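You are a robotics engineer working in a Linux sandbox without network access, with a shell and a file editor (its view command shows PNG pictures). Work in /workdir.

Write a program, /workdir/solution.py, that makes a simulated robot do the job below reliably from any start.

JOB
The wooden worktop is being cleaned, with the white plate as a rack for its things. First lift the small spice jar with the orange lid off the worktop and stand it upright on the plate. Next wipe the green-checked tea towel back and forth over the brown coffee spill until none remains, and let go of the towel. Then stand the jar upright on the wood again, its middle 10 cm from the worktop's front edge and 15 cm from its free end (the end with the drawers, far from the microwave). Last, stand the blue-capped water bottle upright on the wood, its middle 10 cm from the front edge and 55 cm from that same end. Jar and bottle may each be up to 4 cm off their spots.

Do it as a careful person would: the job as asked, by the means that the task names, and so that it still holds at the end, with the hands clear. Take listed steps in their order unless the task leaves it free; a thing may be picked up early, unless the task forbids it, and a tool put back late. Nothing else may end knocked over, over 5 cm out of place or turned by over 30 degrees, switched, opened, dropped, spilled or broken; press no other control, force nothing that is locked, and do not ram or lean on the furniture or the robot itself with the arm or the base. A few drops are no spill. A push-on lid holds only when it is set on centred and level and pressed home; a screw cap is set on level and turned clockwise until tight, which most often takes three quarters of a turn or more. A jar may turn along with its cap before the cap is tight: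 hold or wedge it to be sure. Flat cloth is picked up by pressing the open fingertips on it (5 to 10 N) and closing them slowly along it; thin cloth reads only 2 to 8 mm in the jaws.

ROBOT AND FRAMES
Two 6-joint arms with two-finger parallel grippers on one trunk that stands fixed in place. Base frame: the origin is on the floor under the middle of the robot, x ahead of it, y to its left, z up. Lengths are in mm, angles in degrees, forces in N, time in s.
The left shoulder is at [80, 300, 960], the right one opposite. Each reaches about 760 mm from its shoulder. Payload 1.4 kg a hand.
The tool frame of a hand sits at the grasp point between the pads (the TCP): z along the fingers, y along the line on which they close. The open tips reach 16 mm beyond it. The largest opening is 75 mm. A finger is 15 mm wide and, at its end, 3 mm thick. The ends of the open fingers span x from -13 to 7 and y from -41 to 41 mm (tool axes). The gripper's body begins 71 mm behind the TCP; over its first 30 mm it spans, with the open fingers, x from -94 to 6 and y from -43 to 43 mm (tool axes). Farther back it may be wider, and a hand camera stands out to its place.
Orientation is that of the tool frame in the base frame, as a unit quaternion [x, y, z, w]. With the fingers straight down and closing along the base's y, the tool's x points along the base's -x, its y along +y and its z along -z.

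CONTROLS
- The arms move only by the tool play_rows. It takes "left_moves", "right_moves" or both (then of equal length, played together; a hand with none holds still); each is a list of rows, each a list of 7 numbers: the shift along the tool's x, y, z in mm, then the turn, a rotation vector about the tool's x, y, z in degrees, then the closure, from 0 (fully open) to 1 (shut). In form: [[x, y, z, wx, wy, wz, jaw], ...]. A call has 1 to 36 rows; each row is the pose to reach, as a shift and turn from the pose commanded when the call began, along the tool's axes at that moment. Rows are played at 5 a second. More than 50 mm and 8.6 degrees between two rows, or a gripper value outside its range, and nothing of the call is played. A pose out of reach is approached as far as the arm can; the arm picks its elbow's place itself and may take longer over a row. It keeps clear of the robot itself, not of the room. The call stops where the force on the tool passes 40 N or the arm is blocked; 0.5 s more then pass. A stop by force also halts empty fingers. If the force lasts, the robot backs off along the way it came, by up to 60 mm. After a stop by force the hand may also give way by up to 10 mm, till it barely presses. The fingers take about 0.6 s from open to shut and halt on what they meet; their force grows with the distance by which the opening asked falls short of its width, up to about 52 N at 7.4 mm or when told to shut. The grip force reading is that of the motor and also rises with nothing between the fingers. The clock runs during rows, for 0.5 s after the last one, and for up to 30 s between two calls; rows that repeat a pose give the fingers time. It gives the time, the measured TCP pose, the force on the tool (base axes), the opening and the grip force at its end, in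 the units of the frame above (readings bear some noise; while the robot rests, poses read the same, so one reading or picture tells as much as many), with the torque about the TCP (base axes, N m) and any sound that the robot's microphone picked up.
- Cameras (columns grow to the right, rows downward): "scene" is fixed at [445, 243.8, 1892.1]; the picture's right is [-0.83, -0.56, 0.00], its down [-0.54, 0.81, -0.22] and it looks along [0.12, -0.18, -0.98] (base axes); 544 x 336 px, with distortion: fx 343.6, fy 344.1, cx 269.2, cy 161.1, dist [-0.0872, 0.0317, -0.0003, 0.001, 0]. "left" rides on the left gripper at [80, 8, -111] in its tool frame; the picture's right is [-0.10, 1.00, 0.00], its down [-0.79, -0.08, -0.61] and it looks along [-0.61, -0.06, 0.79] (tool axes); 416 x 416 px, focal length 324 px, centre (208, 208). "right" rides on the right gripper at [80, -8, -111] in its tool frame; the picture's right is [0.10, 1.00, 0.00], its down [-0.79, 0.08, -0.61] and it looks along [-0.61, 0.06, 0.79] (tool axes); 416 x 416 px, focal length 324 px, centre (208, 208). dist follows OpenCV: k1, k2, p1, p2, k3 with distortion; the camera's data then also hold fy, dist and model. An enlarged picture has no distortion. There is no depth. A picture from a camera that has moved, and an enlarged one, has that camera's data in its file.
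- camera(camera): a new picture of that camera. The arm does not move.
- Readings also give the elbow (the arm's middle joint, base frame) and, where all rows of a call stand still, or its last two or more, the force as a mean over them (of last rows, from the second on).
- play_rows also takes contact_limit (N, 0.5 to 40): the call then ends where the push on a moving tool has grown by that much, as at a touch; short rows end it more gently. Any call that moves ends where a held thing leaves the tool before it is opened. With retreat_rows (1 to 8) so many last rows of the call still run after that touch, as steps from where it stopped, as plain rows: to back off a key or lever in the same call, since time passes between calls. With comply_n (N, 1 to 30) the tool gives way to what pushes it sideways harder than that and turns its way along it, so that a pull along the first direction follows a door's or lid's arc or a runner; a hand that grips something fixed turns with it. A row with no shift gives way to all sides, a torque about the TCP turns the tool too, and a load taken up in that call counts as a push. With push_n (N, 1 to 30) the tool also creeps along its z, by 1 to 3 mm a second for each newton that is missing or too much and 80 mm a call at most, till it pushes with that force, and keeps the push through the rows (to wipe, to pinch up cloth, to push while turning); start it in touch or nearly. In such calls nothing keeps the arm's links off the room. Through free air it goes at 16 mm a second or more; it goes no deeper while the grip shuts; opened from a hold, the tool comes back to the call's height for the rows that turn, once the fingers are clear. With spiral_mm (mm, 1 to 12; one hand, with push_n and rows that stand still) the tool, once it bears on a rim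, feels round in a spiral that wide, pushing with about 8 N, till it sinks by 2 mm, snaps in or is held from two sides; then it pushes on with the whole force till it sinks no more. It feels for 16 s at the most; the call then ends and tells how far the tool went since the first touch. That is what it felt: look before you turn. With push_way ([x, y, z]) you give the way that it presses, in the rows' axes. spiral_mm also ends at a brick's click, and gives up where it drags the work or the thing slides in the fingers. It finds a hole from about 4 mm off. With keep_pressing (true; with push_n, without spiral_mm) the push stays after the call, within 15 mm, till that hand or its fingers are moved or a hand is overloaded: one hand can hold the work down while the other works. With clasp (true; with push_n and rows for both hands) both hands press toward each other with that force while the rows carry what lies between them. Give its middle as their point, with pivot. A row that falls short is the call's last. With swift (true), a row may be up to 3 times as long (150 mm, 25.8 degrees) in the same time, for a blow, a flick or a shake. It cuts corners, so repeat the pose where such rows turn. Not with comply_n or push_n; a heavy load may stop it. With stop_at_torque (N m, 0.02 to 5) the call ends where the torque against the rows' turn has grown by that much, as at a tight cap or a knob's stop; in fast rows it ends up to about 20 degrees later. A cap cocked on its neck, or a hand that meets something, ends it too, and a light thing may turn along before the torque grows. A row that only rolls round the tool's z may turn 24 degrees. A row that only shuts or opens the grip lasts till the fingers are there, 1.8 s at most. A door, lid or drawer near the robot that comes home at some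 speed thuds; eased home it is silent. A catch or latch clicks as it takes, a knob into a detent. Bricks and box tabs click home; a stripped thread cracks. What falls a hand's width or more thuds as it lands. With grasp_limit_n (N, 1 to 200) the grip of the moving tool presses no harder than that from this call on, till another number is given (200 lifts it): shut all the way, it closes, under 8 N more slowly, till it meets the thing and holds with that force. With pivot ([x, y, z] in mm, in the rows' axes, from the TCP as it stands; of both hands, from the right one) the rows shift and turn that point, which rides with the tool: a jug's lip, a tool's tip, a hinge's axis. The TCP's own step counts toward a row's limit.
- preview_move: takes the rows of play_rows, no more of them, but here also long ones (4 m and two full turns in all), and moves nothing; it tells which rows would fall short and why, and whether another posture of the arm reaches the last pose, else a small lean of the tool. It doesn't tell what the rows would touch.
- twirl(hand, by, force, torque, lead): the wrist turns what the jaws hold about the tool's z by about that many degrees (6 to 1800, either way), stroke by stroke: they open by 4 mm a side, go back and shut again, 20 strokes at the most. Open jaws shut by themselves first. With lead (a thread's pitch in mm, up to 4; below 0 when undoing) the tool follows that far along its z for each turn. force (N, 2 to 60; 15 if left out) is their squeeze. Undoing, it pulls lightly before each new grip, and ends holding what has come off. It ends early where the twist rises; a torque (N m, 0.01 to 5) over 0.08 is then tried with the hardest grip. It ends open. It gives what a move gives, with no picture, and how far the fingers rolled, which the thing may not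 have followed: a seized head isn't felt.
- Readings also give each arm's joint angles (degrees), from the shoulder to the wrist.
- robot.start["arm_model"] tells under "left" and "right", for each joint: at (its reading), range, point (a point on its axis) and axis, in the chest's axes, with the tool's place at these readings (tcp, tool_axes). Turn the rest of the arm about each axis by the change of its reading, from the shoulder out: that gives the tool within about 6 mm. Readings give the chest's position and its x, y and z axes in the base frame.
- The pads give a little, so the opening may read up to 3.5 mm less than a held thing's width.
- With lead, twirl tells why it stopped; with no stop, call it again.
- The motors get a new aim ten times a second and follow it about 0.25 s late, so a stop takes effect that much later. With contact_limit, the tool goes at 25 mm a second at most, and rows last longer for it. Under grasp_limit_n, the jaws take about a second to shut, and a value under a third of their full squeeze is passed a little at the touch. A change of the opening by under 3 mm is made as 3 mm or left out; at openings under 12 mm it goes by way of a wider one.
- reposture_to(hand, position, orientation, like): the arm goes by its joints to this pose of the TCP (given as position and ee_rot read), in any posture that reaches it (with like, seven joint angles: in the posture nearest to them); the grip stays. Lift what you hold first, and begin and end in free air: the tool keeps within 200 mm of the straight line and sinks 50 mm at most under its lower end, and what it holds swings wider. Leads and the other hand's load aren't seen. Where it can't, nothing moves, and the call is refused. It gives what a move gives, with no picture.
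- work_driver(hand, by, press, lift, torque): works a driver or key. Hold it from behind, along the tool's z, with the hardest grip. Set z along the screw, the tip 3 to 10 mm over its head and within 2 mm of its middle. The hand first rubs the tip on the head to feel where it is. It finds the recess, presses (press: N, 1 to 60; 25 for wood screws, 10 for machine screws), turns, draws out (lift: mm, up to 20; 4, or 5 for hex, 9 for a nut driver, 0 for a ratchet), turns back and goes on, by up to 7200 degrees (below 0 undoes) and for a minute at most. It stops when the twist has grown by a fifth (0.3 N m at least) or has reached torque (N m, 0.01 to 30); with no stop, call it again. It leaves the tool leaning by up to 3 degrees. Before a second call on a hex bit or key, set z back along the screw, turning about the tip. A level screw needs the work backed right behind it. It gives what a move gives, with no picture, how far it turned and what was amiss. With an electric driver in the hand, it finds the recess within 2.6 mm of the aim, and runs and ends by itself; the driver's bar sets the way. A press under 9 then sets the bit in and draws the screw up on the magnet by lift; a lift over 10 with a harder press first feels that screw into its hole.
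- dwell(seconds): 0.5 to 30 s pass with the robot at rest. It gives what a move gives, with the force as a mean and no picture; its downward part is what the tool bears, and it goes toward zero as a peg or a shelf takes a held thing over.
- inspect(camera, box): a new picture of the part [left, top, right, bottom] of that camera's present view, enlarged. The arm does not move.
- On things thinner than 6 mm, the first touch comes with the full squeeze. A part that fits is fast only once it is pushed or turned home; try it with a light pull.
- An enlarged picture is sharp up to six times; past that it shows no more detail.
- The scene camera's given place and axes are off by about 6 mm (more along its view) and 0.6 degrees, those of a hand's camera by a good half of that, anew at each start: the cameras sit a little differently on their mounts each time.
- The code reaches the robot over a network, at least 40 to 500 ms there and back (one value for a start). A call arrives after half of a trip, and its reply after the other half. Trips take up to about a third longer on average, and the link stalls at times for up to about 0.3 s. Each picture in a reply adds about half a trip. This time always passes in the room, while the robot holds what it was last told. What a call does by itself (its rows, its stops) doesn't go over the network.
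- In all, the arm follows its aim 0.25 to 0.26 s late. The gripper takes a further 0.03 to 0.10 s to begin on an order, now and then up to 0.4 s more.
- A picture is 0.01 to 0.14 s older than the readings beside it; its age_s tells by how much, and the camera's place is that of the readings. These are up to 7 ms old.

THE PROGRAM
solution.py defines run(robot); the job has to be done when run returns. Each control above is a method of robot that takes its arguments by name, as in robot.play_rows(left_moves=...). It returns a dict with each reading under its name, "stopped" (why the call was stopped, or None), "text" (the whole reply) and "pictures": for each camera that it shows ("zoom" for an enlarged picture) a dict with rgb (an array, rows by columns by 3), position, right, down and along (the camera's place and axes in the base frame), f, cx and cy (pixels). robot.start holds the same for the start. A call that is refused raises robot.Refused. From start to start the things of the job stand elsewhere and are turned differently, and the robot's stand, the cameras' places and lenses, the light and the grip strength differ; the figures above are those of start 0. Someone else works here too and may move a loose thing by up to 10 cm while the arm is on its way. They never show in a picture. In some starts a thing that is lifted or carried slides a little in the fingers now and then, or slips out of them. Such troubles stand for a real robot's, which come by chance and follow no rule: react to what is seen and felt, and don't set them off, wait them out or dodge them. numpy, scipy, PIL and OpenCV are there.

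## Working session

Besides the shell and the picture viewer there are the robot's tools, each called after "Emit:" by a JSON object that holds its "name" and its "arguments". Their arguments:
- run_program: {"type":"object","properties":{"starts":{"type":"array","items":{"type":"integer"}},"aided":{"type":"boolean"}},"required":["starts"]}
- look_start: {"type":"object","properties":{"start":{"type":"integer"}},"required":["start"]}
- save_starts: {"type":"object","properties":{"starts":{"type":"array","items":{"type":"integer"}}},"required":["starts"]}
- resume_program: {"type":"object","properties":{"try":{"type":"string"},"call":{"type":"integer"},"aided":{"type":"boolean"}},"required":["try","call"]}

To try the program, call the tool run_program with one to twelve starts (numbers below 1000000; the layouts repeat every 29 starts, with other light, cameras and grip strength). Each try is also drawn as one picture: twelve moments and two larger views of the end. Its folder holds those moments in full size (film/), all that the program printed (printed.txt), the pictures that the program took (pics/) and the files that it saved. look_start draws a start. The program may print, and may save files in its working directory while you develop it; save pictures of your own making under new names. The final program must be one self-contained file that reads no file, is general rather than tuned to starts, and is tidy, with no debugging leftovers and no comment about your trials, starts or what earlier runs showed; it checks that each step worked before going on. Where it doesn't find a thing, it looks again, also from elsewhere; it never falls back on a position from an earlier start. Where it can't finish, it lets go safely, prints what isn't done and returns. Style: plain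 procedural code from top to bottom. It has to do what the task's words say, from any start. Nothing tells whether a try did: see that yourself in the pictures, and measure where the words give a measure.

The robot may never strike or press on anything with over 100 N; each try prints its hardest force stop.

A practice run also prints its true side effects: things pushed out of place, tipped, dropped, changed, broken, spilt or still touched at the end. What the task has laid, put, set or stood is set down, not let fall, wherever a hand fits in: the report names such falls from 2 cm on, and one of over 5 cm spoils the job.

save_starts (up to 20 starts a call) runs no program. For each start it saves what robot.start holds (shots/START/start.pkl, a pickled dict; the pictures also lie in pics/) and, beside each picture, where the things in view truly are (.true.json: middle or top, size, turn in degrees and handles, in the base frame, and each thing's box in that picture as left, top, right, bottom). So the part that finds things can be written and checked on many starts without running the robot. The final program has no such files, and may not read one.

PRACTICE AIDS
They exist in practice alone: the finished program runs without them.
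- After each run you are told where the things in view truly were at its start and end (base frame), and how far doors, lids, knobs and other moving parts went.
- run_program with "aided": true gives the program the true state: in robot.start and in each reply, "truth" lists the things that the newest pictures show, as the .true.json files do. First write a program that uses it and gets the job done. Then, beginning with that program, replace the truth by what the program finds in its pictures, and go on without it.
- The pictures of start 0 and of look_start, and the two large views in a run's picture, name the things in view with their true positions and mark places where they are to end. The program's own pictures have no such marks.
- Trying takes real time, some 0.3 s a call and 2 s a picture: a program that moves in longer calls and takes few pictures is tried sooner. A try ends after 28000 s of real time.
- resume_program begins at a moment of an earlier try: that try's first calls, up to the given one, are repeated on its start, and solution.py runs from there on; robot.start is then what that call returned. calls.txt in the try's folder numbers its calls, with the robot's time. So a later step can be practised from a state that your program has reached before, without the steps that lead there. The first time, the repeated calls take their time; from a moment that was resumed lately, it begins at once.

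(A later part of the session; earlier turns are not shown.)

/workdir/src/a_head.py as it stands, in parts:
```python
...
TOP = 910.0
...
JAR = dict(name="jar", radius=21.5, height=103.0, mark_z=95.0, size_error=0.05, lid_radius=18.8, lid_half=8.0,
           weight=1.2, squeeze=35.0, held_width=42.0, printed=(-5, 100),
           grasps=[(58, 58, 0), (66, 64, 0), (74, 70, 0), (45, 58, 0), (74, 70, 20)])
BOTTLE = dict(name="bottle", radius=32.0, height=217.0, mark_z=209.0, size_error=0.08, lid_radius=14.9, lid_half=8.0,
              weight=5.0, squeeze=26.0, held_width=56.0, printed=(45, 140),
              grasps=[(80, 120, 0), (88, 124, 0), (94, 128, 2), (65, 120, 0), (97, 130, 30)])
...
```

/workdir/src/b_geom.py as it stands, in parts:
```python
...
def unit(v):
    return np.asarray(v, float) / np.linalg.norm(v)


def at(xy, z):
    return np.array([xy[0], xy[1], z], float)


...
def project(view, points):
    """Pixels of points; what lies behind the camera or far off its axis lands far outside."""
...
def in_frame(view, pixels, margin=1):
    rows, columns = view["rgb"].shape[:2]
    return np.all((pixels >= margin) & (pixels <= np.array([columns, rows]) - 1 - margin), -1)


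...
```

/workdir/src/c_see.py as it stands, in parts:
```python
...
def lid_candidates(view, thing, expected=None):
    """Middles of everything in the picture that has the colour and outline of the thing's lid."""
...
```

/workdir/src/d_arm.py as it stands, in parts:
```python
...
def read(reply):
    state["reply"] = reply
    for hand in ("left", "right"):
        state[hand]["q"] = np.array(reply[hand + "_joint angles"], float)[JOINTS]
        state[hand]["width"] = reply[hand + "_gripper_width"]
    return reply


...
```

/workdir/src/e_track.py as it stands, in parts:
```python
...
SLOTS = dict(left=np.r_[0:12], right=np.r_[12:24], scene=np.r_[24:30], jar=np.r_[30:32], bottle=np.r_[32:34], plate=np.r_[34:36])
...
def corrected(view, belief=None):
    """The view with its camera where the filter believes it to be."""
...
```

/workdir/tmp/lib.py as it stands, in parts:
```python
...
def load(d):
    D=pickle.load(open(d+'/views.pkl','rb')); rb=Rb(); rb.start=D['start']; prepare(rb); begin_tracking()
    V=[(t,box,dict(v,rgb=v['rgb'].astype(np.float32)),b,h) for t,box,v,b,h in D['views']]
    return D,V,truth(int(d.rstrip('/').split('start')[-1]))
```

Emit:
{"name": "run_program", "arguments": {"starts": [35,56,30,31,32,33,34,36,37,38,39,40]}}

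```text
start 35: the program ran to its end; ended at 290 s after 201 calls; force stops 0; side effects: none; picture: runs/016_start35/film.png
truly, at the start (base frame, mm): spice jar middle [688.0, 253.0, 960.0], turned 20.0 degrees; side plate middle [774.0, 110.0, 920.0], turned 0.0 degrees; tea towel middle [710.0, -284.0, 913.0], its own corners [[569.0, -386.0, 911.0], [575.0, -384.0, 913.0], [575.0, -384.0, 915.0], [571.0, -377.0, 917.0]], 26% lying open; counter worktop top [838.0, -370.0, 910.0], turned -90.0 degrees; water bottle middle [799.0, 90.0, 1023.0], turned 0.0 degrees; lid middle [688.0, 253.0, 1004.0], turned 20.0 degrees; top counter drawer middle [774.0, 128.0, 778.0], slid to 0.0 (shut 0.0, open 475.0); left counter cupboard door middle [577.0, -454.0, 510.0], turned to 0.0 degrees (shut 0.0, open 94.0)
truly, at the end (base frame, mm): spice jar middle [642.0, 329.0, 960.0], turned 27.0 degrees; side plate middle [774.0, 110.0, 920.0], turned 0.0 degrees; tea towel middle [717.0, -334.0, 917.0], its own corners [[697.0, -496.0, 911.0], [700.0, -491.0, 913.0], [698.0, -493.0, 915.0], [688.0, -491.0, 917.0]], 21% lying open; counter worktop top [838.0, -370.0, 910.0], turned -90.0 degrees; water bottle middle [643.0, -74.0, 1016.0], turned -17.0 degrees; lid middle [642.0, 329.0, 1004.0], turned 27.0 degrees; lid middle [643.0, -74.0, 1120.0], turned -17.0 degrees
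truly, parts that move: top counter drawer slides from 0 (shut) to 475 (open) mm: 0 at the start, 0 to 0 on the way, 0 at the end; left counter cupboard door turns from 0 (shut) to 94 (open) degrees: 0 at the start, 0 to 0 on the way, 0 at the end; microwave door turns from 0 (shut) to 100 (open) degrees: 0 at the start, 0 to 0 on the way, 0 at the end; second counter drawer slides from 0 (shut) to 475 (open) mm: 0 at the start, 0 to 0 on the way, 0 at the end
front/end [531.9 491.6] [633.5 339.5] [640.8 -65.6] [769.5 121.7]

start 56: the program ran to its end; ended at 326 s after 246 calls; force stops 0; side effects: none; picture: runs/016_start56/film.png
truly, at the start (base frame, mm): spice jar middle [586.0, 136.0, 960.0], turned 62.0 degrees; side plate middle [751.0, 60.0, 920.0], turned 0.0 degrees; tea towel middle [660.0, -334.0, 913.0], its own corners [[519.0, -436.0, 911.0], [525.0, -434.0, 913.0], [525.0, -434.0, 915.0], [521.0, -427.0, 917.0]], 26% lying open; counter worktop top [788.0, -420.0, 910.0], turned -90.0 degrees; water bottle middle [776.0, 40.0, 1023.0], turned 0.0 degrees; lid middle [586.0, 136.0, 1004.0], turned 62.0 degrees; top counter drawer middle [724.0, 78.0, 778.0], slid to 0.0 (shut 0.0, open 475.0); left counter cupboard door middle [527.0, -504.0, 510.0], turned to 0.0 degrees (shut 0.0, open 94.0)
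truly, at the end (base frame, mm): spice jar middle [604.0, 279.0, 960.0], turned 73.0 degrees; side plate middle [751.0, 60.0, 920.0], turned 0.0 degrees; tea towel middle [677.0, -384.0, 916.0], its own corners [[646.0, -544.0, 911.0], [649.0, -539.0, 913.0], [643.0, -542.0, 915.0], [635.0, -540.0, 917.0]], 22% lying open; counter worktop top [788.0, -420.0, 910.0], turned -90.0 degrees; water bottle middle [586.0, -125.0, 1016.0], turned -24.0 degrees; lid middle [604.0, 279.0, 1004.0], turned 73.0 degrees; lid middle [586.0, -125.0, 1120.0], turned -24.0 degrees
truly, parts that move: top counter drawer slides from 0 (shut) to 475 (open) mm: 0 at the start, 0 to 0 on the way, 0 at the end; left counter cupboard door turns from 0 (shut) to 94 (open) degrees: 0 at the start, 0 to 0 on the way, 0 at the end; second counter drawer slides from 0 (shut) to 475 (open) mm: 0 at the start, 0 to 0 on the way, 0 at the end; microwave door turns from 0 (shut) to 100 (open) degrees: 0 at the start, 0 to 0 on the way, 0 at the end
jump 59.6 scene jar [704.7  88.6] [691.5  81.5]
jump 225.1 scene jar [570.6 285.5] [585.5 283.7]
jump 276.5 scene bottle [ 570.9 -120. ] [ 592.9 -123.1]
front/end [469.9 433.6] [584.1 288.3] [ 571.5 -117.4] [735.1  70.9]

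start 30: the program ran to its end; ended at 287 s after 205 calls; force stops 0; side effects: none; picture: runs/016_start30/film.png
truly, at the start (base frame, mm): spice jar middle [597.0, 257.0, 960.0], turned 115.0 degrees; side plate middle [687.0, 110.0, 920.0], turned 0.0 degrees; tea towel middle [710.0, -284.0, 913.0], its own corners [[569.0, -386.0, 911.0], [575.0, -384.0, 913.0], [575.0, -384.0, 915.0], [571.0, -377.0, 917.0]], 26% lying open; counter worktop top [838.0, -370.0, 910.0], turned -90.0 degrees; water bottle middle [712.0, 90.0, 1023.0], turned 0.0 degrees; lid middle [597.0, 257.0, 1004.0], turned 115.0 degrees; top counter drawer middle [774.0, 128.0, 778.0], slid to 0.0 (shut 0.0, open 475.0); left counter cupboard door middle [577.0, -454.0, 510.0], turned to 0.0 degrees (shut 0.0, open 94.0); lid middle [712.0, 90.0, 1126.0], turned 0.0 degrees
truly, at the end (base frame, mm): spice jar middle [634.0, 325.0, 960.0], turned 123.0 degrees; side plate middle [687.0, 110.0, 920.0], turned 0.0 degrees; tea towel middle [710.0, -341.0, 918.0], its own corners [[677.0, -500.0, 911.0], [682.0, -496.0, 913.0], [680.0, -499.0, 914.0], [671.0, -497.0, 917.0]], 19% lying open; counter worktop top [838.0, -370.0, 910.0], turned -90.0 degrees; water bottle middle [630.0, -74.0, 1016.0], turned -16.0 degrees; lid middle [634.0, 325.0, 1004.0], turned 123.0 degrees; lid middle [630.0, -74.0, 1120.0], turned -16.0 degrees
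truly, parts that move: top counter drawer slides from 0 (shut) to 475 (open) mm: 0 at the start, 0 to 0 on the way, 0 at the end; left counter cupboard door turns from 0 (shut) to 94 (open) degrees: 0 at the start, 0 to 0 on the way, 0 at the end; second counter drawer slides from 0 (shut) to 475 (open) mm: 0 at the start, 0 to 0 on the way, 0 at the end; microwave door turns from 0 (shut) to 100 (open) degrees: 0 at the start, 0 to 0 on the way, 0 at the end
front/end [524.3 483.6] [624.9 332.4] [623.9 -68.3] [680.3 116.4]

start 31: the program ran to its end; ended at 351 s after 218 calls; force stops 0; side effects: none; picture: runs/016_start31/film.png
truly, at the start (base frame, mm): spice jar middle [605.0, 254.0, 960.0], turned 102.0 degrees; side plate middle [754.0, 160.0, 920.0], turned 0.0 degrees; tea towel middle [660.0, -234.0, 913.0], its own corners [[519.0, -336.0, 911.0], [525.0, -334.0, 913.0], [525.0, -334.0, 915.0], [521.0, -327.0, 917.0]], 26% lying open; counter worktop top [788.0, -320.0, 910.0], turned -90.0 degrees; water bottle middle [779.0, 140.0, 1023.0], turned 0.0 degrees; lid middle [605.0, 254.0, 1004.0], turned 102.0 degrees; top counter drawer middle [724.0, 178.0, 778.0], slid to 0.0 (shut 0.0, open 475.0); left counter cupboard door middle [527.0, -404.0, 510.0], turned to 0.0 degrees (shut 0.0, open 94.0); second counter drawer middle [724.0, 178.0, 634.0], slid to 0.0 (shut 0.0, open 475.0)
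truly, at the end (base frame, mm): spice jar middle [585.0, 375.0, 960.0], turned 114.0 degrees; side plate middle [754.0, 160.0, 920.0], turned 0.0 degrees; tea towel middle [659.0, -280.0, 918.0], its own corners [[649.0, -443.0, 911.0], [651.0, -437.0, 913.0], [649.0, -440.0, 915.0], [638.0, -439.0, 917.0]], 19% lying open; counter worktop top [788.0, -320.0, 910.0], turned -90.0 degrees; water bottle middle [592.0, -28.0, 1016.0], turned -17.0 degrees; lid middle [585.0, 375.0, 1004.0], turned 114.0 degrees; lid middle [592.0, -28.0, 1120.0], turned -17.0 degrees
truly, parts that move: top counter drawer slides from 0 (shut) to 475 (open) mm: 0 at the start, 0 to 0 on the way, 0 at the end; left counter cupboard door turns from 0 (shut) to 94 (open) degrees: 0 at the start, 0 to 0 on the way, 0 at the end; second counter drawer slides from 0 (shut) to 475 (open) mm: 0 at the start, 0 to 0 on the way, 0 at the end; microwave door turns from 0 (shut) to 100 (open) degrees: 0 at the start, 0 to 0 on the way, 0 at the end
slide 245.9 jar 8
slide 247.8 jar 0
front/end [474.6 529.6] [577.3 378.1] [585.8 -28.3] [746.9 162. ]

start 32: the program ran to its end; ended at 288 s after 204 calls; force stops 0; side effects: none; picture: runs/016_start32/film.png
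truly, at the start (base frame, mm): spice jar middle [553.0, 180.0, 960.0], turned -97.0 degrees; side plate middle [690.0, 110.0, 920.0], turned 0.0 degrees; tea towel middle [660.0, -284.0, 913.0], its own corners [[519.0, -386.0, 911.0], [525.0, -384.0, 913.0], [525.0, -384.0, 915.0], [521.0, -377.0, 917.0]], 26% lying open; counter worktop top [788.0, -370.0, 910.0], turned -90.0 degrees; water bottle middle [715.0, 90.0, 1023.0], turned 0.0 degrees; lid middle [553.0, 180.0, 1004.0], turned -97.0 degrees; top counter drawer middle [724.0, 128.0, 778.0], slid to 0.0 (shut 0.0, open 475.0); left counter cupboard door middle [527.0, -454.0, 510.0], turned to 0.0 degrees (shut 0.0, open 94.0); second counter drawer middle [724.0, 128.0, 634.0], slid to 0.0 (shut 0.0, open 475.0)
truly, at the end (base frame, mm): spice jar middle [583.0, 329.0, 960.0], turned -67.0 degrees; side plate middle [690.0, 110.0, 920.0], turned 0.0 degrees; tea towel middle [656.0, -340.0, 918.0], its own corners [[625.0, -498.0, 911.0], [628.0, -491.0, 913.0], [627.0, -495.0, 915.0], [616.0, -491.0, 917.0]], 19% lying open; counter worktop top [788.0, -370.0, 910.0], turned -90.0 degrees; water bottle middle [582.0, -74.0, 1016.0], turned -19.0 degrees; lid middle [583.0, 329.0, 1004.0], turned -67.0 degrees; lid middle [582.0, -74.0, 1120.0], turned -19.0 degrees
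truly, parts that move: top counter drawer slides from 0 (shut) to 475 (open) mm: 0 at the start, 0 to 0 on the way, 0 at the end; left counter cupboard door turns from 0 (shut) to 94 (open) degrees: 0 at the start, 0 to 0 on the way, 0 at the end; second counter drawer slides from 0 (shut) to 475 (open) mm: 0 at the start, 0 to 0 on the way, 0 at the end; microwave door turns from 0 (shut) to 100 (open) degrees: 0 at the start, 0 to 0 on the way, 0 at the end; microwave turntable turns from 0 (shut) to 90 (open) degrees: -0 at the start, -0 to -0 on the way, -0 at the end
front/end [487.8 480.6] [586.3 336.5] [590.8 -67.4] [700.8 116.6]

start 33: the program ran to its end; ended at 303 s after 206 calls; force stops 0; side effects: none; picture: runs/016_start33/film.png
truly, at the start (base frame, mm): spice jar middle [563.0, 208.0, 960.0], turned -38.0 degrees; side plate middle [718.0, 110.0, 920.0], turned 0.0 degrees; tea towel middle [710.0, -284.0, 913.0], its own corners [[569.0, -386.0, 911.0], [575.0, -384.0, 913.0], [575.0, -384.0, 915.0], [571.0, -377.0, 917.0]], 26% lying open; counter worktop top [838.0, -370.0, 910.0], turned -90.0 degrees; water bottle middle [743.0, 90.0, 1023.0], turned 0.0 degrees; lid middle [563.0, 208.0, 1004.0], turned -38.0 degrees; top counter drawer middle [774.0, 128.0, 778.0], slid to 0.0 (shut 0.0, open 475.0); left counter cupboard door middle [577.0, -454.0, 510.0], turned to 0.0 degrees (shut 0.0, open 94.0)
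truly, at the end (base frame, mm): spice jar middle [628.0, 324.0, 960.0], turned -25.0 degrees; side plate middle [718.0, 110.0, 920.0], turned 0.0 degrees; tea towel middle [734.0, -334.0, 918.0], its own corners [[670.0, -479.0, 911.0], [675.0, -477.0, 913.0], [673.0, -480.0, 914.0], [664.0, -475.0, 917.0]], 20% lying open; counter worktop top [838.0, -370.0, 910.0], turned -90.0 degrees; water bottle middle [628.0, -73.0, 1016.0], turned -16.0 degrees; lid middle [628.0, 324.0, 1004.0], turned -25.0 degrees; lid middle [628.0, -73.0, 1120.0], turned -16.0 degrees
truly, parts that move: top counter drawer slides from 0 (shut) to 475 (open) mm: 0 at the start, 0 to 0 on the way, 0 at the end; left counter cupboard door turns from 0 (shut) to 94 (open) degrees: 0 at the start, 0 to 0 on the way, 0 at the end; second counter drawer slides from 0 (shut) to 475 (open) mm: 0 at the start, 0 to 0 on the way, 0 at the end; microwave door turns from 0 (shut) to 100 (open) degrees: 0 at the start, 0 to 0 on the way, 0 at the end
front/end [537.9 471.7] [637.3 321.4] [634.6 -76.5] [728.4 106.4]

start 34: the program ran to its end; ended at 305 s after 206 calls; force stops 0; side effects: none; picture: runs/016_start34/film.png
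truly, at the start (base frame, mm): spice jar middle [560.0, 302.0, 960.0], turned 31.0 degrees; side plate middle [553.0, 160.0, 920.0], turned 0.0 degrees; tea towel middle [660.0, -234.0, 913.0], its own corners [[519.0, -336.0, 911.0], [525.0, -334.0, 913.0], [525.0, -334.0, 915.0], [521.0, -327.0, 917.0]], 26% lying open; counter worktop top [788.0, -320.0, 910.0], turned -90.0 degrees; water bottle middle [578.0, 140.0, 1023.0], turned 0.0 degrees; lid middle [560.0, 302.0, 1004.0], turned 31.0 degrees; lid middle [578.0, 140.0, 1126.0], turned 0.0 degrees; top counter drawer middle [724.0, 178.0, 778.0], slid to 0.0 (shut 0.0, open 475.0); left counter cupboard door middle [527.0, -404.0, 510.0], turned to 0.0 degrees (shut 0.0, open 94.0); second counter drawer middle [724.0, 178.0, 634.0], slid to 0.0 (shut 0.0, open 475.0)
truly, at the end (base frame, mm): spice jar middle [577.0, 378.0, 960.0], turned 56.0 degrees; side plate middle [553.0, 160.0, 920.0], turned 0.0 degrees; tea towel middle [678.0, -280.0, 917.0], its own corners [[634.0, -439.0, 911.0], [629.0, -433.0, 913.0], [625.0, -436.0, 915.0], [617.0, -432.0, 917.0]], 21% lying open; counter worktop top [788.0, -320.0, 910.0], turned -90.0 degrees; water bottle middle [578.0, -25.0, 1016.0], turned -16.0 degrees; lid middle [577.0, 378.0, 1004.0], turned 56.0 degrees; lid middle [578.0, -25.0, 1120.0], turned -16.0 degrees
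truly, parts that move: top counter drawer slides from 0 (shut) to 475 (open) mm: 0 at the start, 0 to 0 on the way, 0 at the end; left counter cupboard door turns from 0 (shut) to 94 (open) degrees: 0 at the start, 0 to 0 on the way, 0 at the end; second counter drawer slides from 0 (shut) to 475 (open) mm: 0 at the start, 0 to 0 on the way, 0 at the end; microwave door turns from 0 (shut) to 100 (open) degrees: 0 at the start, 0 to 0 on the way, 0 at the end
front/end [495.  525.5] [598.1 376.3] [594.7 -27.7] [575.1 157.9]

start 36: the program ran to its end; ended at 351 s after 206 calls; force stops 0; side effects: none; picture: runs/016_start36/film.png
truly, at the start (base frame, mm): spice jar middle [552.0, 214.0, 960.0], turned -98.0 degrees; side plate middle [722.0, 110.0, 920.0], turned 0.0 degrees; tea towel middle [710.0, -284.0, 913.0], its own corners [[569.0, -386.0, 911.0], [575.0, -384.0, 913.0], [575.0, -384.0, 915.0], [571.0, -377.0, 917.0]], 26% lying open; counter worktop top [838.0, -370.0, 910.0], turned -90.0 degrees; water bottle middle [747.0, 90.0, 1023.0], turned 0.0 degrees; lid middle [552.0, 214.0, 1004.0], turned -98.0 degrees; top counter drawer middle [774.0, 128.0, 778.0], slid to 0.0 (shut 0.0, open 475.0); left counter cupboard door middle [577.0, -454.0, 510.0], turned to 0.0 degrees (shut 0.0, open 94.0)
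truly, at the end (base frame, mm): spice jar middle [629.0, 327.0, 960.0], turned -86.0 degrees; side plate middle [722.0, 110.0, 920.0], turned 0.0 degrees; tea towel middle [724.0, -333.0, 918.0], its own corners [[686.0, -490.0, 911.0], [690.0, -486.0, 913.0], [687.0, -489.0, 915.0], [679.0, -487.0, 917.0]], 20% lying open; counter worktop top [838.0, -370.0, 910.0], turned -90.0 degrees; water bottle middle [627.0, -69.0, 1016.0], turned -16.0 degrees; lid middle [629.0, 327.0, 1004.0], turned -86.0 degrees; lid middle [627.0, -69.0, 1120.0], turned -16.0 degrees
truly, parts that move: top counter drawer slides from 0 (shut) to 475 (open) mm: 0 at the start, 0 to 0 on the way, 0 at the end; left counter cupboard door turns from 0 (shut) to 94 (open) degrees: 0 at the start, 0 to 0 on the way, 0 at the end; second counter drawer slides from 0 (shut) to 475 (open) mm: 0 at the start, 0 to 0 on the way, 0 at the end; microwave door turns from 0 (shut) to 100 (open) degrees: 0 at the start, 0 to 0 on the way, 0 at the end; microwave turntable turns from 0 (shut) to 90 (open) degrees: -0 at the start, -0 to -0 on the way, -0 at the end
front/end [532.8 478.4] [632.6 328.4] [627.9 -70.3] [727.8 110. ]

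start 37: the program ran to its end; ended at 293 s after 206 calls; force stops 0; side effects: none; picture: runs/016_start37/film.png
truly, at the start (base frame, mm): spice jar middle [611.0, 223.0, 960.0], turned 85.0 degrees; side plate middle [747.0, 110.0, 920.0], turned 0.0 degrees; tea towel middle [710.0, -284.0, 913.0], its own corners [[569.0, -386.0, 911.0], [575.0, -384.0, 913.0], [575.0, -384.0, 915.0], [571.0, -377.0, 917.0]], 26% lying open; counter worktop top [838.0, -370.0, 910.0], turned -90.0 degrees; water bottle middle [772.0, 90.0, 1023.0], turned 0.0 degrees; lid middle [611.0, 223.0, 1004.0], turned 85.0 degrees; top counter drawer middle [774.0, 128.0, 778.0], slid to 0.0 (shut 0.0, open 475.0); left counter cupboard door middle [577.0, -454.0, 510.0], turned to 0.0 degrees (shut 0.0, open 94.0)
truly, at the end (base frame, mm): spice jar middle [637.0, 325.0, 960.0], turned 95.0 degrees; side plate middle [747.0, 110.0, 920.0], turned 0.0 degrees; tea towel middle [711.0, -335.0, 917.0], its own corners [[656.0, -490.0, 911.0], [661.0, -486.0, 913.0], [657.0, -488.0, 915.0], [648.0, -483.0, 917.0]], 20% lying open; counter worktop top [838.0, -370.0, 910.0], turned -90.0 degrees; water bottle middle [640.0, -77.0, 1016.0], turned -16.0 degrees; lid middle [637.0, 325.0, 1004.0], turned 95.0 degrees; lid middle [640.0, -77.0, 1120.0], turned -16.0 degrees
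truly, parts that move: top counter drawer slides from 0 (shut) to 475 (open) mm: 0 at the start, 0 to 0 on the way, 0 at the end; left counter cupboard door turns from 0 (shut) to 94 (open) degrees: 0 at the start, 0 to 0 on the way, 0 at the end; microwave door turns from 0 (shut) to 100 (open) degrees: 0 at the start, 0 to 0 on the way, 0 at the end; second counter drawer slides from 0 (shut) to 475 (open) mm: 0 at the start, 0 to 0 on the way, 0 at the end
front/end [526.9 485.8] [629.8 333.1] [635.  -70.3] [740.6 119.5]

start 38: the program ran to its end; ended at 367 s after 292 calls; force stops 0; side effects: none; picture: runs/016_start38/film.png
truly, at the start (base frame, mm): spice jar middle [645.0, 263.0, 960.0], turned 119.0 degrees; side plate middle [761.0, 110.0, 920.0], turned 0.0 degrees; tea towel middle [710.0, -284.0, 913.0], its own corners [[569.0, -386.0, 911.0], [575.0, -384.0, 913.0], [575.0, -384.0, 915.0], [571.0, -377.0, 917.0]], 26% lying open; counter worktop top [838.0, -370.0, 910.0], turned -90.0 degrees; water bottle middle [786.0, 90.0, 1023.0], turned 0.0 degrees; lid middle [645.0, 263.0, 1004.0], turned 119.0 degrees; top counter drawer middle [774.0, 128.0, 778.0], slid to 0.0 (shut 0.0, open 475.0); left counter cupboard door middle [577.0, -454.0, 510.0], turned to 0.0 degrees (shut 0.0, open 94.0)
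truly, at the end (base frame, mm): spice jar middle [634.0, 327.0, 960.0], turned 125.0 degrees; side plate middle [761.0, 110.0, 920.0], turned 0.0 degrees; tea towel middle [724.0, -331.0, 918.0], its own corners [[643.0, -475.0, 911.0], [648.0, -471.0, 913.0], [645.0, -474.0, 915.0], [637.0, -467.0, 917.0]], 20% lying open; counter worktop top [838.0, -370.0, 910.0], turned -90.0 degrees; water bottle middle [786.0, 90.0, 1023.0], turned 0.0 degrees; lid middle [634.0, 327.0, 1004.0], turned 125.0 degrees
truly, parts that move: top counter drawer slides from 0 (shut) to 475 (open) mm: 0 at the start, 0 to 0 on the way, 0 at the end; left counter cupboard door turns from 0 (shut) to 94 (open) degrees: 0 at the start, 0 to 0 on the way, 0 at the end; microwave door turns from 0 (shut) to 100 (open) degrees: 0 at the start, 0 to 0 on the way, 0 at the end; second counter drawer slides from 0 (shut) to 475 (open) mm: 0 at the start, 0 to 0 on the way, 0 at the end
Stopped, as the bottle could not be brought to its place. Not done: standing the bottle on its spot; checking that jar and bottle are on their spots
front/end [541.9 481.7] [643.1 333.9] [797.6  97.8] [774.3 118. ]

start 39: the program ran to its end; ended at 295 s after 204 calls; force stops 0; side effects: none; picture: runs/016_start39/film.png
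truly, at the start (base frame, mm): spice jar middle [551.0, 191.0, 960.0], turned -138.0 degrees; side plate middle [722.0, 60.0, 920.0], turned 0.0 degrees; tea towel middle [660.0, -334.0, 913.0], its own corners [[519.0, -436.0, 911.0], [525.0, -434.0, 913.0], [525.0, -434.0, 915.0], [521.0, -427.0, 917.0]], 26% lying open; water bottle middle [747.0, 40.0, 1023.0], turned 0.0 degrees; lid middle [551.0, 191.0, 1004.0], turned -138.0 degrees; top counter drawer middle [724.0, 78.0, 778.0], slid to 0.0 (shut 0.0, open 475.0); left counter cupboard door middle [527.0, -504.0, 510.0], turned to 0.0 degrees (shut 0.0, open 94.0)
truly, at the end (base frame, mm): spice jar middle [583.0, 277.0, 960.0], turned -128.0 degrees; side plate middle [722.0, 60.0, 920.0], turned 0.0 degrees; tea towel middle [667.0, -382.0, 917.0], its own corners [[658.0, -543.0, 911.0], [661.0, -538.0, 913.0], [662.0, -541.0, 914.0], [652.0, -541.0, 917.0]], 21% lying open; counter worktop top [788.0, -420.0, 910.0], turned -90.0 degrees; water bottle middle [584.0, -121.0, 1016.0], turned -19.0 degrees; lid middle [583.0, 277.0, 1004.0], turned -128.0 degrees; lid middle [584.0, -121.0, 1120.0], turned -19.0 degrees
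truly, parts that move: top counter drawer slides from 0 (shut) to 475 (open) mm: 0 at the start, 0 to 0 on the way, 0 at the end; left counter cupboard door turns from 0 (shut) to 94 (open) degrees: 0 at the start, 0 to 0 on the way, 0 at the end; second counter drawer slides from 0 (shut) to 475 (open) mm: 0 at the start, 0 to 0 on the way, 0 at the end; microwave door turns from 0 (shut) to 100 (open) degrees: 0 at the start, 0 to 0 on the way, 0 at the end
front/end [480.4 430.1] [581.9 281.1] [ 582.3 -120.7] [724.4  60.7]

start 40: the program ran to its end; ended at 312 s after 202 calls; force stops 0; side effects: none; picture: runs/016_start40/film.png
truly, at the start (base frame, mm): spice jar middle [578.0, 259.0, 960.0], turned -125.0 degrees; side plate middle [651.0, 110.0, 920.0], turned 0.0 degrees; tea towel middle [660.0, -284.0, 913.0], its own corners [[519.0, -386.0, 911.0], [525.0, -384.0, 913.0], [525.0, -384.0, 915.0], [521.0, -377.0, 917.0]], 26% lying open; counter worktop top [788.0, -370.0, 910.0], turned -90.0 degrees; water bottle middle [676.0, 90.0, 1023.0], turned 0.0 degrees; lid middle [578.0, 259.0, 1004.0], turned -125.0 degrees; top counter drawer middle [724.0, 128.0, 778.0], slid to 0.0 (shut 0.0, open 475.0); lid middle [676.0, 90.0, 1126.0], turned 0.0 degrees; left counter cupboard door middle [527.0, -454.0, 510.0], turned to 0.0 degrees (shut 0.0, open 94.0); second counter drawer middle [724.0, 128.0, 634.0], slid to 0.0 (shut 0.0, open 475.0)
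truly, at the end (base frame, mm): spice jar middle [583.0, 326.0, 960.0], turned -118.0 degrees; side plate middle [651.0, 110.0, 920.0], turned 0.0 degrees; tea towel middle [658.0, -320.0, 918.0], its own corners [[700.0, -478.0, 911.0], [678.0, -474.0, 913.0], [675.0, -479.0, 915.0], [665.0, -480.0, 917.0]], 21% lying open; counter worktop top [788.0, -370.0, 910.0], turned -90.0 degrees; water bottle middle [582.0, -72.0, 1016.0], turned -17.0 degrees; lid middle [583.0, 326.0, 1004.0], turned -118.0 degrees; lid middle [582.0, -72.0, 1120.0], turned -17.0 degrees
truly, parts that move: top counter drawer slides from 0 (shut) to 475 (open) mm: 0 at the start, 0 to 0 on the way, 0 at the end; left counter cupboard door turns from 0 (shut) to 94 (open) degrees: 0 at the start, 0 to 0 on the way, 0 at the end; second counter drawer slides from 0 (shut) to 475 (open) mm: 0 at the start, 0 to 0 on the way, 0 at the end; microwave door turns from 0 (shut) to 100 (open) degrees: 0 at the start, 0 to 0 on the way, 0 at the end
front/end [482.9 484.9] [583.1 331.9] [585.8 -66. ] [654.9 113.7]
```

```bash
cd /workdir && grep -n "plan_grasp bottle" -B6 -A22 runs/016_start38/log.txt | cut -c1-200 | head -90
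```

```text
190- 233.2 < search None
191- 233.2 > search bottle
192- 233.2    look scene ['bottle', 'jar', 'plate'] [646.6 333.8] [800.2  96. ] [777.5 116.2] [5.5 5.6 5.9] 
193- 233.2    look left ['jar'] [646.8 334. ] [800.2  96. ] [777.6 116.2] [5.4 5.6 5.9] [-1.   0.1 -0.2 -2.3 -0.7  2.1]
194- 233.2    look right ['bottle', 'jar'] [646.6 334.2] [800.4  96. ] [777.7 116.3] [5.3 5.6 5.9] [-0.4 -0.4 -0.4 -1.6  0.1 -1.7]
195- 233.2 < search None
196: 233.2 > plan_grasp bottle [641.9 -68.3]
197- 233.2 < plan_grasp {'hand': 'left', 'yaw': 9.6, 'pitch': 97, 'grip_height': 130}
198- 237.3    mv r True aim [ 360. -170. 1150.] err [-2.5  2.   0.7] [ 0.2 -0.4  0.3] F [2.0, 0.2, 2.0] w 74.9 0.0  
199- 237.3 > pick_up bottle {'hand': 'left', 'yaw': 9.6, 'pitch': 97, 'grip_height': 130} 0
200- 239.9    mv l True aim [ 595.3   61.4 1100.6] err [-0.9 -0.5 -5.4] [ 0.3  0.9 -0.1] F [-3.3, 3.8, 0.5] w 75.0 0.1  
201- 239.9    look left ['bottle'] [646.6 333.9] [800.3  95.9] [777.6 116.2] [5.1 5.5 5.8] [-0.9  0.2 -0.3 -2.2 -0.7  2.1]
202- 242.3    mv l True aim [ 659.3   72.2 1081.1] err [ 1.6  2.7 -5.6] [0.8 0.8 0.2] F [-4.8, 2.1, 0.0] w 75.0 0.0  
203- 242.3    look left ['bottle'] [645.9 333.1] [799.8  95.8] [777.  115.8] [5.1 5.5 5.8] [-0.8  0.1 -0.3 -2.3 -0.8  2.3]
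204- 244.4    mv l True aim [ 708.1   80.3 1066.1] err [ 0.2  1.8 -5.7] [ 0.8  0.8 -0. ] F [-7.8, 3.8, -3.0] w 75.0 0.2  
205- 245.4    mv l True aim [ 708.1   80.3 1066.1] err [ 0.9 -1.6 -0.7] [-0.3  0.2 -0.2] F [1.1, -0.1, 0.7] w 75.0 0.0  
206- 245.4    look left ['bottle'] [645.8 333.2] [799.7  95.8] [777.  115.8] [5.1 5.5 5.8] [-0.8  0.1 -0.3 -2.3 -0.8  2.3]
207- 247.0    mv l True aim [ 708.    80.3 1066.1] err [ 1.1 -1.4 -1.5] [-0.3  0.2 -0.2] F [-3.8, 2.6, 0.2] w 75.0 0.1  
208- 247.0    mv l True aim [ 708.    80.3 1066.1] err [ 1.1 -1.4 -1.5] [-0.3  0.2 -0.2] F [-3.8, 2.6, 0.2] w 75.0 0.1  
209- 247.0    look left ['bottle'] [645.7 333.2] [799.6  95.8] [776.8 115.9] [5.1 5.5 5.8] [-0.8  0.1 -0.3 -2.3 -0.8  2.2]
210- 249.3    mv l True aim [ 658.8   72.3 1081.4] err [ -0.1  -2.3 -10. ] [ 0.1  1.  -0.2] F [6.5, -3.6, 0.1] w 75.0 0.1  
211- 249.3 < pick_up False
212- 249.3 > search bottle
213- 249.3    look scene ['bottle', 'jar', 'plate'] [645.8 333.1] [799.6  95.9] [776.8 116.1] [5.  5.5 5.7] 
214- 249.3    look left ['bottle'] [645.7 333.2] [799.5  96. ] [776.7 116.1] [5.  5.5 5.7] [-0.9  0.1 -0.2 -2.3 -0.8  2.2]
215- 249.3    look right ['bottle'] [645.6 333.3] [799.6  96. ] [776.7 116.2] [5.  5.5 5.7] [-0.4 -0.4 -0.4 -1.5  0.1 -1.8]
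216- 249.3 < search None
217: 249.3 > plan_grasp bottle [641.9 -68.3]
218- 249.3 < plan_grasp {'hand': 'left', 'yaw': 9.6, 'pitch': 97, 'grip_height': 130}
219- 251.9    mv r True aim [ 360. -170. 1150.] err [-3.1  1.7  0.5] [ 0.2 -0.4  0.4] F [0.0, 0.8, 1.9] w 74.9 0.0  
220- 251.9 > pick_up bottle {'hand': 'left', 'yaw': 9.6, 'pitch': 97, 'grip_height': 130} 1
221- 253.3    mv l True aim [ 594.5   61.5 1100.6] err [-1.3 -2.  -7.3] [ 0.2  1.2 -0.2] F [5.1, -3.2, 0.8] w 75.0 0.0  
222- 253.3    look left ['bottle'] [645.7 333.2] [799.7  96. ] [776.8 116.1] [5.  5.4 5.7] [-0.9  0.1 -0.2 -2.2 -0.7  2.3]
223- 255.7    mv l True aim [ 658.7   72.3 1081.1] err [ 1.   2.4 -6.4] [0.7 0.7 0.2] F [-6.8, 3.7, -0.4] w 75.0 0.0  
224- 255.7    look left ['bottle'] [645.6 333.2] [799.6  96. ] [776.7 116.1] [5.  5.4 5.7] [-0.8  0.  -0.2 -2.2 -0.8  2.3]
225- 257.8    mv l True aim [ 707.9   80.6 1066.1] err [ 0.4  2.5 -5.4] [0.8 1.1 0. ] F [-5.7, 3.6, 0.4] w 75.0 0.1  
226- 258.8    mv l True aim [ 707.9   80.6 1066.1] err [ 1.3 -0.6 -3. ] [-0.   0.3 -0.1] F [-6.0, 2.7, -1.0] w 75.0 0.1  
227- 258.8    look left ['bottle'] [645.6 333.2] [799.6  96. ] [776.7 116.1] [5.  5.4 5.7] [-0.8  0.  -0.2 -2.3 -0.8  2.3]
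228- 260.4    mv l True aim [ 707.9   80.6 1066.1] err [ 1.4 -0.9 -1.8] [-0.2  0.1  0. ] F [-2.9, 2.0, 0.4] w 75.0 0.1  
229- 260.4    mv l True aim [ 707.9   80.6 1066.1] err [ 1.4 -0.9 -1.8] [-0.2  0.1  0. ] F [-2.9, 2.0, 0.4] w 75.0 0.1  
230- 260.4    look left ['bottle'] [645.4 333.2] [799.4  96.1] [776.5 116.2] [5.  5.4 5.7] [-0.9  0.  -0.2 -2.3 -0.8  2.3]
231- 262.6    mv l True aim [ 658.7   72.8 1081.2] err [-0.3 -1.4 -9.9] [ 0.1  1.2 -0.2] F [8.2, -4.6, -0.2] w 75.0 0.0  
232- 262.6 < pick_up False
233- 262.6 > search bottle
234- 262.6    look scene ['bottle', 'jar', 'plate'] [645.5 333.2] [799.4  96.1] [776.5 116.3] [4.9 5.4 5.7] 
235- 262.6    look left ['bottle'] [645.4 333.2] [799.3  96.1] [776.4 116.3] [4.9 5.4 5.7] [-0.9 -0.  -0.2 -2.2 -0.8  2.3]
236- 262.6    look right ['bottle'] [645.3 333.3] [799.4  96.2] [776.4 116.4] [4.9 5.4 5.7] [-0.3 -0.5 -0.4 -1.5  0.  -1.8]
237- 262.6 < search None
238: 262.6 > plan_grasp bottle [641.9 -68.3]
239- 262.6 < plan_grasp {'hand': 'left', 'yaw': 9.6, 'pitch': 97, 'grip_height': 130}
240- 265.0    mv r True aim [ 360. -170. 1150.] err [-3.1  1.7  0.6] [ 0.2 -0.5  0.5] F [-0.4, 0.0, 0.2] w 74.9 0.1  
241- 265.0 > pick_up bottle {'hand': 'left', 'yaw': 9.6, 'pitch': 97, 'grip_height': 130} 2
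242- 266.4    mv l True aim [ 594.3   61.7 1100.6] err [-0.5 -0.9 -7.8] [ 0.4  1.1 -0. ] F [4.1, -2.8, 0.1] w 75.0 0.1  
243- 266.4    look left ['bottle'] [645.4 333.2] [799.5  96.2] [776.5 116.4] [4.9 5.4 5.7] [-0.9 -0.  -0.2 -2.1 -0.7  2.3]
244- 268.6    mv l True aim [ 658.5   72.4 1081.1] err [ 0.7  1.7 -6. ] [0.7 1.1 0.2] F [0.0, -2.3, 0.4] w 75.0 0.0  
245- 268.6    look left ['bottle'] [645.2 333.2] [799.3  96.2] [776.3 116.4] [4.9 5.4 5.7] [-0.8 -0.1 -0.1 -2.2 -0.9  2.3]
246- 270.8    mv l True aim [ 707.6   80.8 1066.1] err [ 0.7  2.9 -6. ] [0.8 0.8 0.1] F [-11.6, 5.2, -1.1] w 75.0 0.1  
247- 271.8    mv l True aim [ 707.6   80.8 1066.1] err [ 0.3 -1.  -1.5] [-0.3  0.3 -0.1] F [-3.6, 2.3, -1.3] w 75.0 0.0  
248- 271.8    look left ['bottle'] [645.1 333.2] [799.2  96.2] [776.2 116.4] [4.9 5.4 5.7] [-0.9 -0.1 -0.2 -2.2 -0.9  2.3]
249- 273.3    mv l True aim [ 709.4   81.1 1066.1] err [-0.4 -0.9  0.2] [-0.4  0.1  0. ] F [-6.1, 2.8, 0.3] w 75.0 0.1  
250- 273.3    mv l True aim [ 709.4   81.1 1066.1] err [-0.4 -0.9  0.2] [-0.4  0.1  0. ] F [-6.1, 2.8, 0.3] w 75.0 0.1  
251- 273.3    look left ['bottle'] [645.  333.2] [799.   96.3] [776.  116.4] [4.9 5.4 5.7] [-0.9 -0.1 -0.2 -2.2 -0.9  2.3]
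252- 275.4    mv l True aim [ 660.2   73.  1081.4] err [ 0.2 -1.5 -9.1] [-0.   1.  -0.2] F [7.6, -3.8, -0.5] w 75.0 0.0  
253- 275.4 < pick_up False
254- 275.4 > search bottle
255- 275.4    look scene ['bottle', 'jar', 'plate'] [645.  333.2] [799.   96.3] [776.  116.5] [4.9 5.4 5.6] 
256- 275.4    look left ['bottle'] [644.9 333.2] [798.9  96.3] [775.9 116.5] [4.9 5.4 5.6] [-0.9 -0.1 -0.1 -2.2 -0.9  2.3]
257- 275.4    look right ['bottle'] [644.9 333.4] [799.1  96.5] [776.  116.7] [4.9 5.4 5.6] [-0.3 -0.5 -0.4 -1.4 -0.  -1.9]
258- 275.4 < search None
259: 275.4 > plan_grasp bottle [641.9 -68.3]
260- 275.4 < plan_grasp {'hand': 'left', 'yaw': 9.6, 'pitch': 97, 'grip_height': 130}
261- 277.8    mv r True aim [ 360. -170. 1150.] err [-3.4  2.3  0. ] [ 0.2 -0.3  0.6] F [-1.0, 0.7, -0.7] w 74.9 0.0  
262- 277.8 > pick_up bottle {'hand': 'left', 'yaw': 9.6, 'pitch': 97, 'grip_height': 130} 3
263- 279.2    mv l True aim [ 595.9   62.2 1100.6] err [-0.8 -0.2 -8.1] [ 0.3  0.9 -0.1] F [5.2, -3.3, -0.4] w 75.0 0.1  
264- 279.2    look left ['bottle'] [645.  333.3] [799.2  96.5] [776.1 116.7] [4.9 5.4 5.6] [-0.9 -0.1 -0.1 -2.  -0.8  2.3]
265- 281.5    mv l True aim [ 660.1   73.  1081.1] err [ 0.6  3.1 -4.8] [0.9 0.9 0.3] F [-6.0, 2.5, -0.4] w 75.0 0.1  
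266- 281.5    look left ['bottle'] [644.8 333.3] [799.   96.5] [775.9 116.7] [4.9 5.4 5.6] [-0.9 -0.1 -0.1 -2.1 -0.9  2.3]
267- 283.6    mv l True aim [ 709.3   81.4 1066.1] err [ 2.   2.3 -6.5] [0.5 0.8 0.2] F [-6.8, 3.1, 0.1] w 75.0 0.1  
268- 286.6    mv l True aim [ 709.3   81.4 1066.1] err [-0.6 -0.1  3.6] [-0.2 -0.4 -0. ] F [-5.1, 3.2, -1.5] w 75.0 0.0  
269- 286.6    look left ['bottle'] [644.7 333.3] [798.9  96.5] [775.8 116.7] [4.9 5.3 5.6] [-0.9 -0.1 -0.1 -2.1 -0.9  2.4]
270- 288.1    mv l True aim [ 709.2   81.4 1066.1] err [-0.1  0.5  4.4] [-0.2 -0.5  0. ] F [0.6, -0.5, -1.6] w 75.0 0.1  
271- 289.1    mv l True aim [ 709.2   81.4 1066.1] err [-0.2  0.6  3.6] [-0.2 -0.4  0. ] F [3.6, -1.5, -1.0] w 75.0 0.1  
272- 289.1    look left ['bottle'] [644.6 333.3] [798.8  96.5] [775.7 116.8] [4.9 5.3 5.6] [-1.  -0.1 -0.1 -2.1 -0.9  2.4]
273- 291.2    mv l True aim [ 660.    73.5 1081.2] err [ -0.5  -1.5 -10.1] [ 0.3  1.  -0.1] F [6.1, -3.5, -0.4] w 75.0 0.0  
274- 291.2 < pick_up False
275- 291.2 > search bottle
276- 291.2    look scene ['bottle', 'jar', 'plate'] [644.6 333.3] [798.8  96.6] [775.7 116.8] [4.9 5.3 5.6] 
277- 291.2    look left ['bottle'] [644.5 333.3] [798.6  96.6] [775.5 116.8] [4.8 5.3 5.6] [-1.  -0.2 -0.1 -2.1 -0.9  2.3]
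278- 291.2    look right ['bottle'] [644.5 333.4] [798.7  96.7] [775.6 117. ] [4.8 5.3 5.6] [-0.3 -0.5 -0.4 -1.4 -0.1 -1.9]
279- 291.2 < search None
```

```bash
cd /workdir && cat tmp/lib.py; cat tmp/replay.py; ls runs/016_start38; cat tmp/tplan.py
```

```text
import pickle,sys,time,json,glob,re
sys.path.insert(0,'/workdir/tmp')
for f in('a_head','b_geom','c_see','d_arm','e_track','f_plan','g_job'): exec(open(f'/workdir/src/{f}.py').read())
from viz import sheet
np.set_printoptions(precision=1,suppress=True,linewidth=190)
class Rb: pass
def truth(s):
    T={}
    for k in(s%29,s%29+29):
        for f in glob.glob(f'/workdir/shots/{k}/pics/*.true.json'):
            for x in json.load(open(f))['things']: T.setdefault(x['name'],x)
    t={k:np.array(T[n]['centre'][:2]) for k,n in(('jar','spice jar'),('bottle','water bottle'),('plate','side plate')) if n in T}
    t['front']=T['counter worktop']['top'][0]-308; t['end']=T['counter worktop']['top'][1]+850
    return t
def load(d):
    D=pickle.load(open(d+'/views.pkl','rb')); rb=Rb(); rb.start=D['start']; prepare(rb); begin_tracking()
    V=[(t,box,dict(v,rgb=v['rgb'].astype(np.float32)),b,h) for t,box,v,b,h in D['views']]
    return D,V,truth(int(d.rstrip('/').split('start')[-1]))
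exec(open('tmp/lib.py').read())
D,V,T=load(sys.argv[1]); tmax=float(sys.argv[2]); 
for i,(t,box,v,b,held) in enumerate(V):
    if t>tmax or box: continue
    snap=lambda c,box=None:v
    got=look(v['camera'])
    print(i,t,v['camera'],sorted(got),*[place(x)-T[x['name']] for x in(JAR,BOTTLE,PLATE)],state['belief'][SLOTS[v['camera']]][:6])
    if 'plate' not in got and v['camera']!='scene':
        w=corrected(v); c,sh=fit_plate(w,at(T['plate'],929)); print('      plate',c-at(T['plate'],929),round(sh,2),unit(w['at']-c)[2].round(2),plate_candidates(w))
calls.txt
film
film.png
log.txt
pics
printed.txt
solution.py
views.pkl
exec(open('tmp/lib.py').read())
D,V,_=load('runs/014_start9'); print(state['left']['pivot'],state['right']['pivot'])
rng=np.random.default_rng(int(sys.argv[1])); state['known']={'jar','bottle','plate'}
from collections import Counter
C=Counter()
def tryplan(tag,th,tg,s):
    try:
        g=plan_grasp(th,tg); C[tag,g['hand']]+=1
    except Trouble:
        C[tag,'FAIL']+=1; print(s,tag,'fail',place(JAR),place(BOTTLE),place(PLATE),tg,flush=True)
for s in range(29):
    T=truth(s); state.update(front=T['front'],end=T['end'])
    def reset():
        for th in(JAR,BOTTLE,PLATE): set_place(th,T[th['name']],3)
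    if len(sys.argv)>2:
        reset(); tryplan('rack',JAR,rack_spot(),s); set_place(JAR,rack_spot(),3); tryplan('back',JAR,jar_spot(),s); set_place(JAR,jar_spot(),3); tryplan('bottle',BOTTLE,bottle_spot(),s); continue
    d=rng.uniform(40,100)*heading(rng.uniform(0,360))[:2]
    reset(); j=T['jar']+d
    if np.linalg.norm(j-T['plate'])>125 and j[0]>T['front']+25 and j[1]<T['end']-25:
        set_place(JAR,j,3); tryplan('jar moved',JAR,rack_spot(),s)
    reset(); p=T['plate']+d
    if np.linalg.norm(p-T['jar'])>125 and p[0]>T['front']+70:
        set_place(PLATE,p,3); set_place(BOTTLE,T['bottle']+d,3); tryplan('plate moved, rack',JAR,rack_spot(),s); set_place(JAR,jar_spot(),3); tryplan('plate moved, bottle',BOTTLE,bottle_spot(),s)
print(C)
```

```bash
cd /workdir && nproc && cat > tmp/rng.py <<'EOF'
exec(open('tmp/lib.py').read())
from multiprocessing import Pool
def one(d):
    D,V,T=load(d); out=[]; gone=set()
    for t,box,v,b,held in V:
        if held: gone.add(held)
        if box or held: continue
        for th in (JAR,BOTTLE):
            if th['name'] in gone: continue
            w=corrected(v,b); true=at(T[th['name']],TOP+th['mark_z']+(6 if th is BOTTLE else 0))
            if not in_frame(w,project(w,true),-20): continue
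            c=[c for c in lid_candidates(w,th,true) if np.linalg.norm(np.cross(unit(c-w['at']),true-w['at']))<40]
            if c: out.append((d,t,v['camera'],th['name'],np.linalg.norm(true-w['at']),np.linalg.norm(c[0]-w['at']),unit(true-w['at'])[2]))
    return out
if __name__=='__main__':
    with Pool(8) as p: R=sum(p.map(one,sys.argv[1:]),[])
    pickle.dump(R,open('tmp/rng.pkl','wb'))
    for name in('jar','bottle'):
        for cam in('scene','right','left'):
            for lo,hi in((0,180),(180,230),(230,280),(280,350),(350,450),(450,600),(600,1500)):
                r=np.array([(x[5]-x[4],x[5]/x[4]-1,x[6]) for x in R if x[2]==cam and x[3]==name and lo<=x[4]<hi])
                if len(r)>3: print(name,cam,lo,hi,len(r),'mm %.1f +- %.1f'%(r[:,0].mean(),r[:,0].std()),' %% %.1f +- %.1f'%(100*r[:,1].mean(),100*r[:,1].std()),'steep %.2f'%r[:,2].mean())
EOF
OMP_NUM_THREADS=1 python3 tmp/rng.py runs/013_* runs/014_* runs/016_*
```

```text
2
jar scene 600 1500 113 mm 20.8 +- 209.3  % 1.6 +- 15.7 steep -0.88
jar right 450 600 20 mm 13.5 +- 5.8  % 2.4 +- 1.0 steep -0.26
jar right 600 1500 71 mm 32.4 +- 11.4  % 4.8 +- 1.5 steep -0.22
jar left 0 180 30 mm 9.1 +- 12.2  % 6.3 +- 8.6 steep 0.31
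jar left 180 230 62 mm -2.3 +- 10.9  % -1.1 +- 5.3 steep 0.16
jar left 230 280 28 mm -0.7 +- 8.7  % -0.2 +- 3.6 steep 0.07
jar left 280 350 35 mm 6.4 +- 11.1  % 2.2 +- 3.7 steep -0.06
jar left 350 450 93 mm 2.9 +- 7.1  % 0.7 +- 1.7 steep -0.50
jar left 450 600 34 mm 6.2 +- 5.6  % 1.3 +- 1.2 steep -0.41
bottle scene 600 1500 326 mm 19.9 +- 17.3  % 2.1 +- 1.7 steep -0.82
bottle right 450 600 86 mm 38.5 +- 40.4  % 6.8 +- 7.1 steep -0.04
bottle right 600 1500 95 mm 62.2 +- 23.2  % 9.8 +- 3.6 steep -0.04
bottle left 180 230 38 mm -9.1 +- 10.0  % -4.0 +- 4.4 steep 0.61
bottle left 230 280 88 mm -0.1 +- 113.8  % 0.1 +- 47.8 steep 0.54
bottle left 280 350 125 mm 40.3 +- 251.3  % 11.9 +- 74.3 steep 0.36
bottle left 350 450 84 mm 28.7 +- 135.8  % 7.8 +- 37.8 steep 0.22
bottle left 450 600 176 mm 22.5 +- 27.3  % 4.4 +- 5.4 steep -0.09
bottle left 600 1500 13 mm 44.1 +- 15.0  % 7.1 +- 2.4 steep -0.12
```

```bash
cd /workdir && cat > tmp/rng2.py <<'EOF'
exec(open('tmp/lib.py').read())
from multiprocessing import Pool
def one(d):
    D,V,T=load(d); out=[]; gone=set()
    for th in (BOTTLE,):
        idx=[i for i,x in enumerate(V) if x[4]==th['name']]
        last=(idx[0]-1) if idx else len(V)-1
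        near=[x for x in V[:last] if x[2]['camera']=='left' and not x[1] and not x[4]][-4:]
        for t,box,v,b,held in near:
            w=corrected(v,b); true=at(T[th['name']],TOP+th['mark_z']+(6 if th is BOTTLE else 0)); bel=at(b[SLOTS[th['name']]],true[2])
            c=[c for c in lid_candidates(w,th,bel) if np.linalg.norm(np.cross(unit(c-w['at']),true-w['at']))<40]
            way=unit(at(true-w['at'],0))
            out.append('%3.0f:%s'%(np.linalg.norm(true-w['at']),'%+3.0f'%((c[0]-true)@way) if c else ' --'))
        out.append('| ekf %+3.0f'%((bel-true)@way))
    return d[-7:]+' '+'  '.join(out)
if __name__=='__main__':
    with Pool(2) as p: print('\n'.join(p.map(one,sys.argv[1:])))
EOF
OMP_NUM_THREADS=1 python3 tmp/rng2.py runs/013_* runs/014_* runs/016_*
```

```text
_start1 336:-10  276:-26  237:-25  236:-25  | ekf -11
start14 333:-13  280:-30  240:-30  242:-30  | ekf -12
start20 317:+15  265:+11  227:+11  229: +6  | ekf  +1
_start4 317:+12  266:+15  228: -7  228: -8  | ekf +10
_start5 300:+23  248:+24  212: +6  212: +5  | ekf +18
_start6 317:-22  268:-29  235:-26  231:-25  | ekf  -8
_start7 313: +7  260:-11  220:-10  218:-11  | ekf  +2
_start8 320:-22  268:-28  232:-25  234:-25  | ekf  -7
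start13 313:+17  265: -8  229: -7  228: -5  | ekf +10
start15 332: -5  278: -6  240:-27  237:-24  | ekf -10
start16 303: -9  258:-12  226: -8  225: -9  | ekf  +6
start17 327: +0  274:-14  234:-19  233:-18  | ekf  -3
start18 302:+11  249: -4  211: -1  210: -0  | ekf +15
start19 326: -4  273: -1  232:-21  234:-21  | ekf  -4
start21 317: +1  265:-12  228:-12  226:-12  | ekf  +4
start22 317: -6  265:-24  226:-20  224:-21  | ekf  -3
start23 319: -5  265:-19  229:-17  227:-18  | ekf  -1
start24 333: -9  279:-23  238:-24  237:-24  | ekf  -9
start25 313: -6  263:-16  230:-15  228:-16  | ekf  -0
_start9 301:+18  254: +1  225:+15  223: +1  | ekf +15
start30 330:-13  278:-26  238:-25  238:-24  | ekf  -9
start31 329: -9  278:-25  238:-23  238:-23  | ekf  -6
start32 316: +5  263: +7  226:-13  225:-12  | ekf  +4
start33 317:+14  266: +9  225: -2  225:-10  | ekf +10
start34 303:+24  251:+21  212: +5  212: +5  | ekf +18
start35 320:-20  270:-27  234:-25  234:-25  | ekf  -7
start36 315: +6  263: +1  223:-13  224:-13  | ekf  +4
start37 327:-15  275:-26  239:-25  239:-25  | ekf  -7
start38 269: -6  315:+14  266: +5  232: -2  | ekf +12
start39 325: -2  271: -3  232:-20  232:-20  | ekf  -2
start40 317: +8  265:+10  226: +3  225: +6  | ekf  +0
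start56 332:-26  280:-40  245:-35  245:-34  | ekf -17
```

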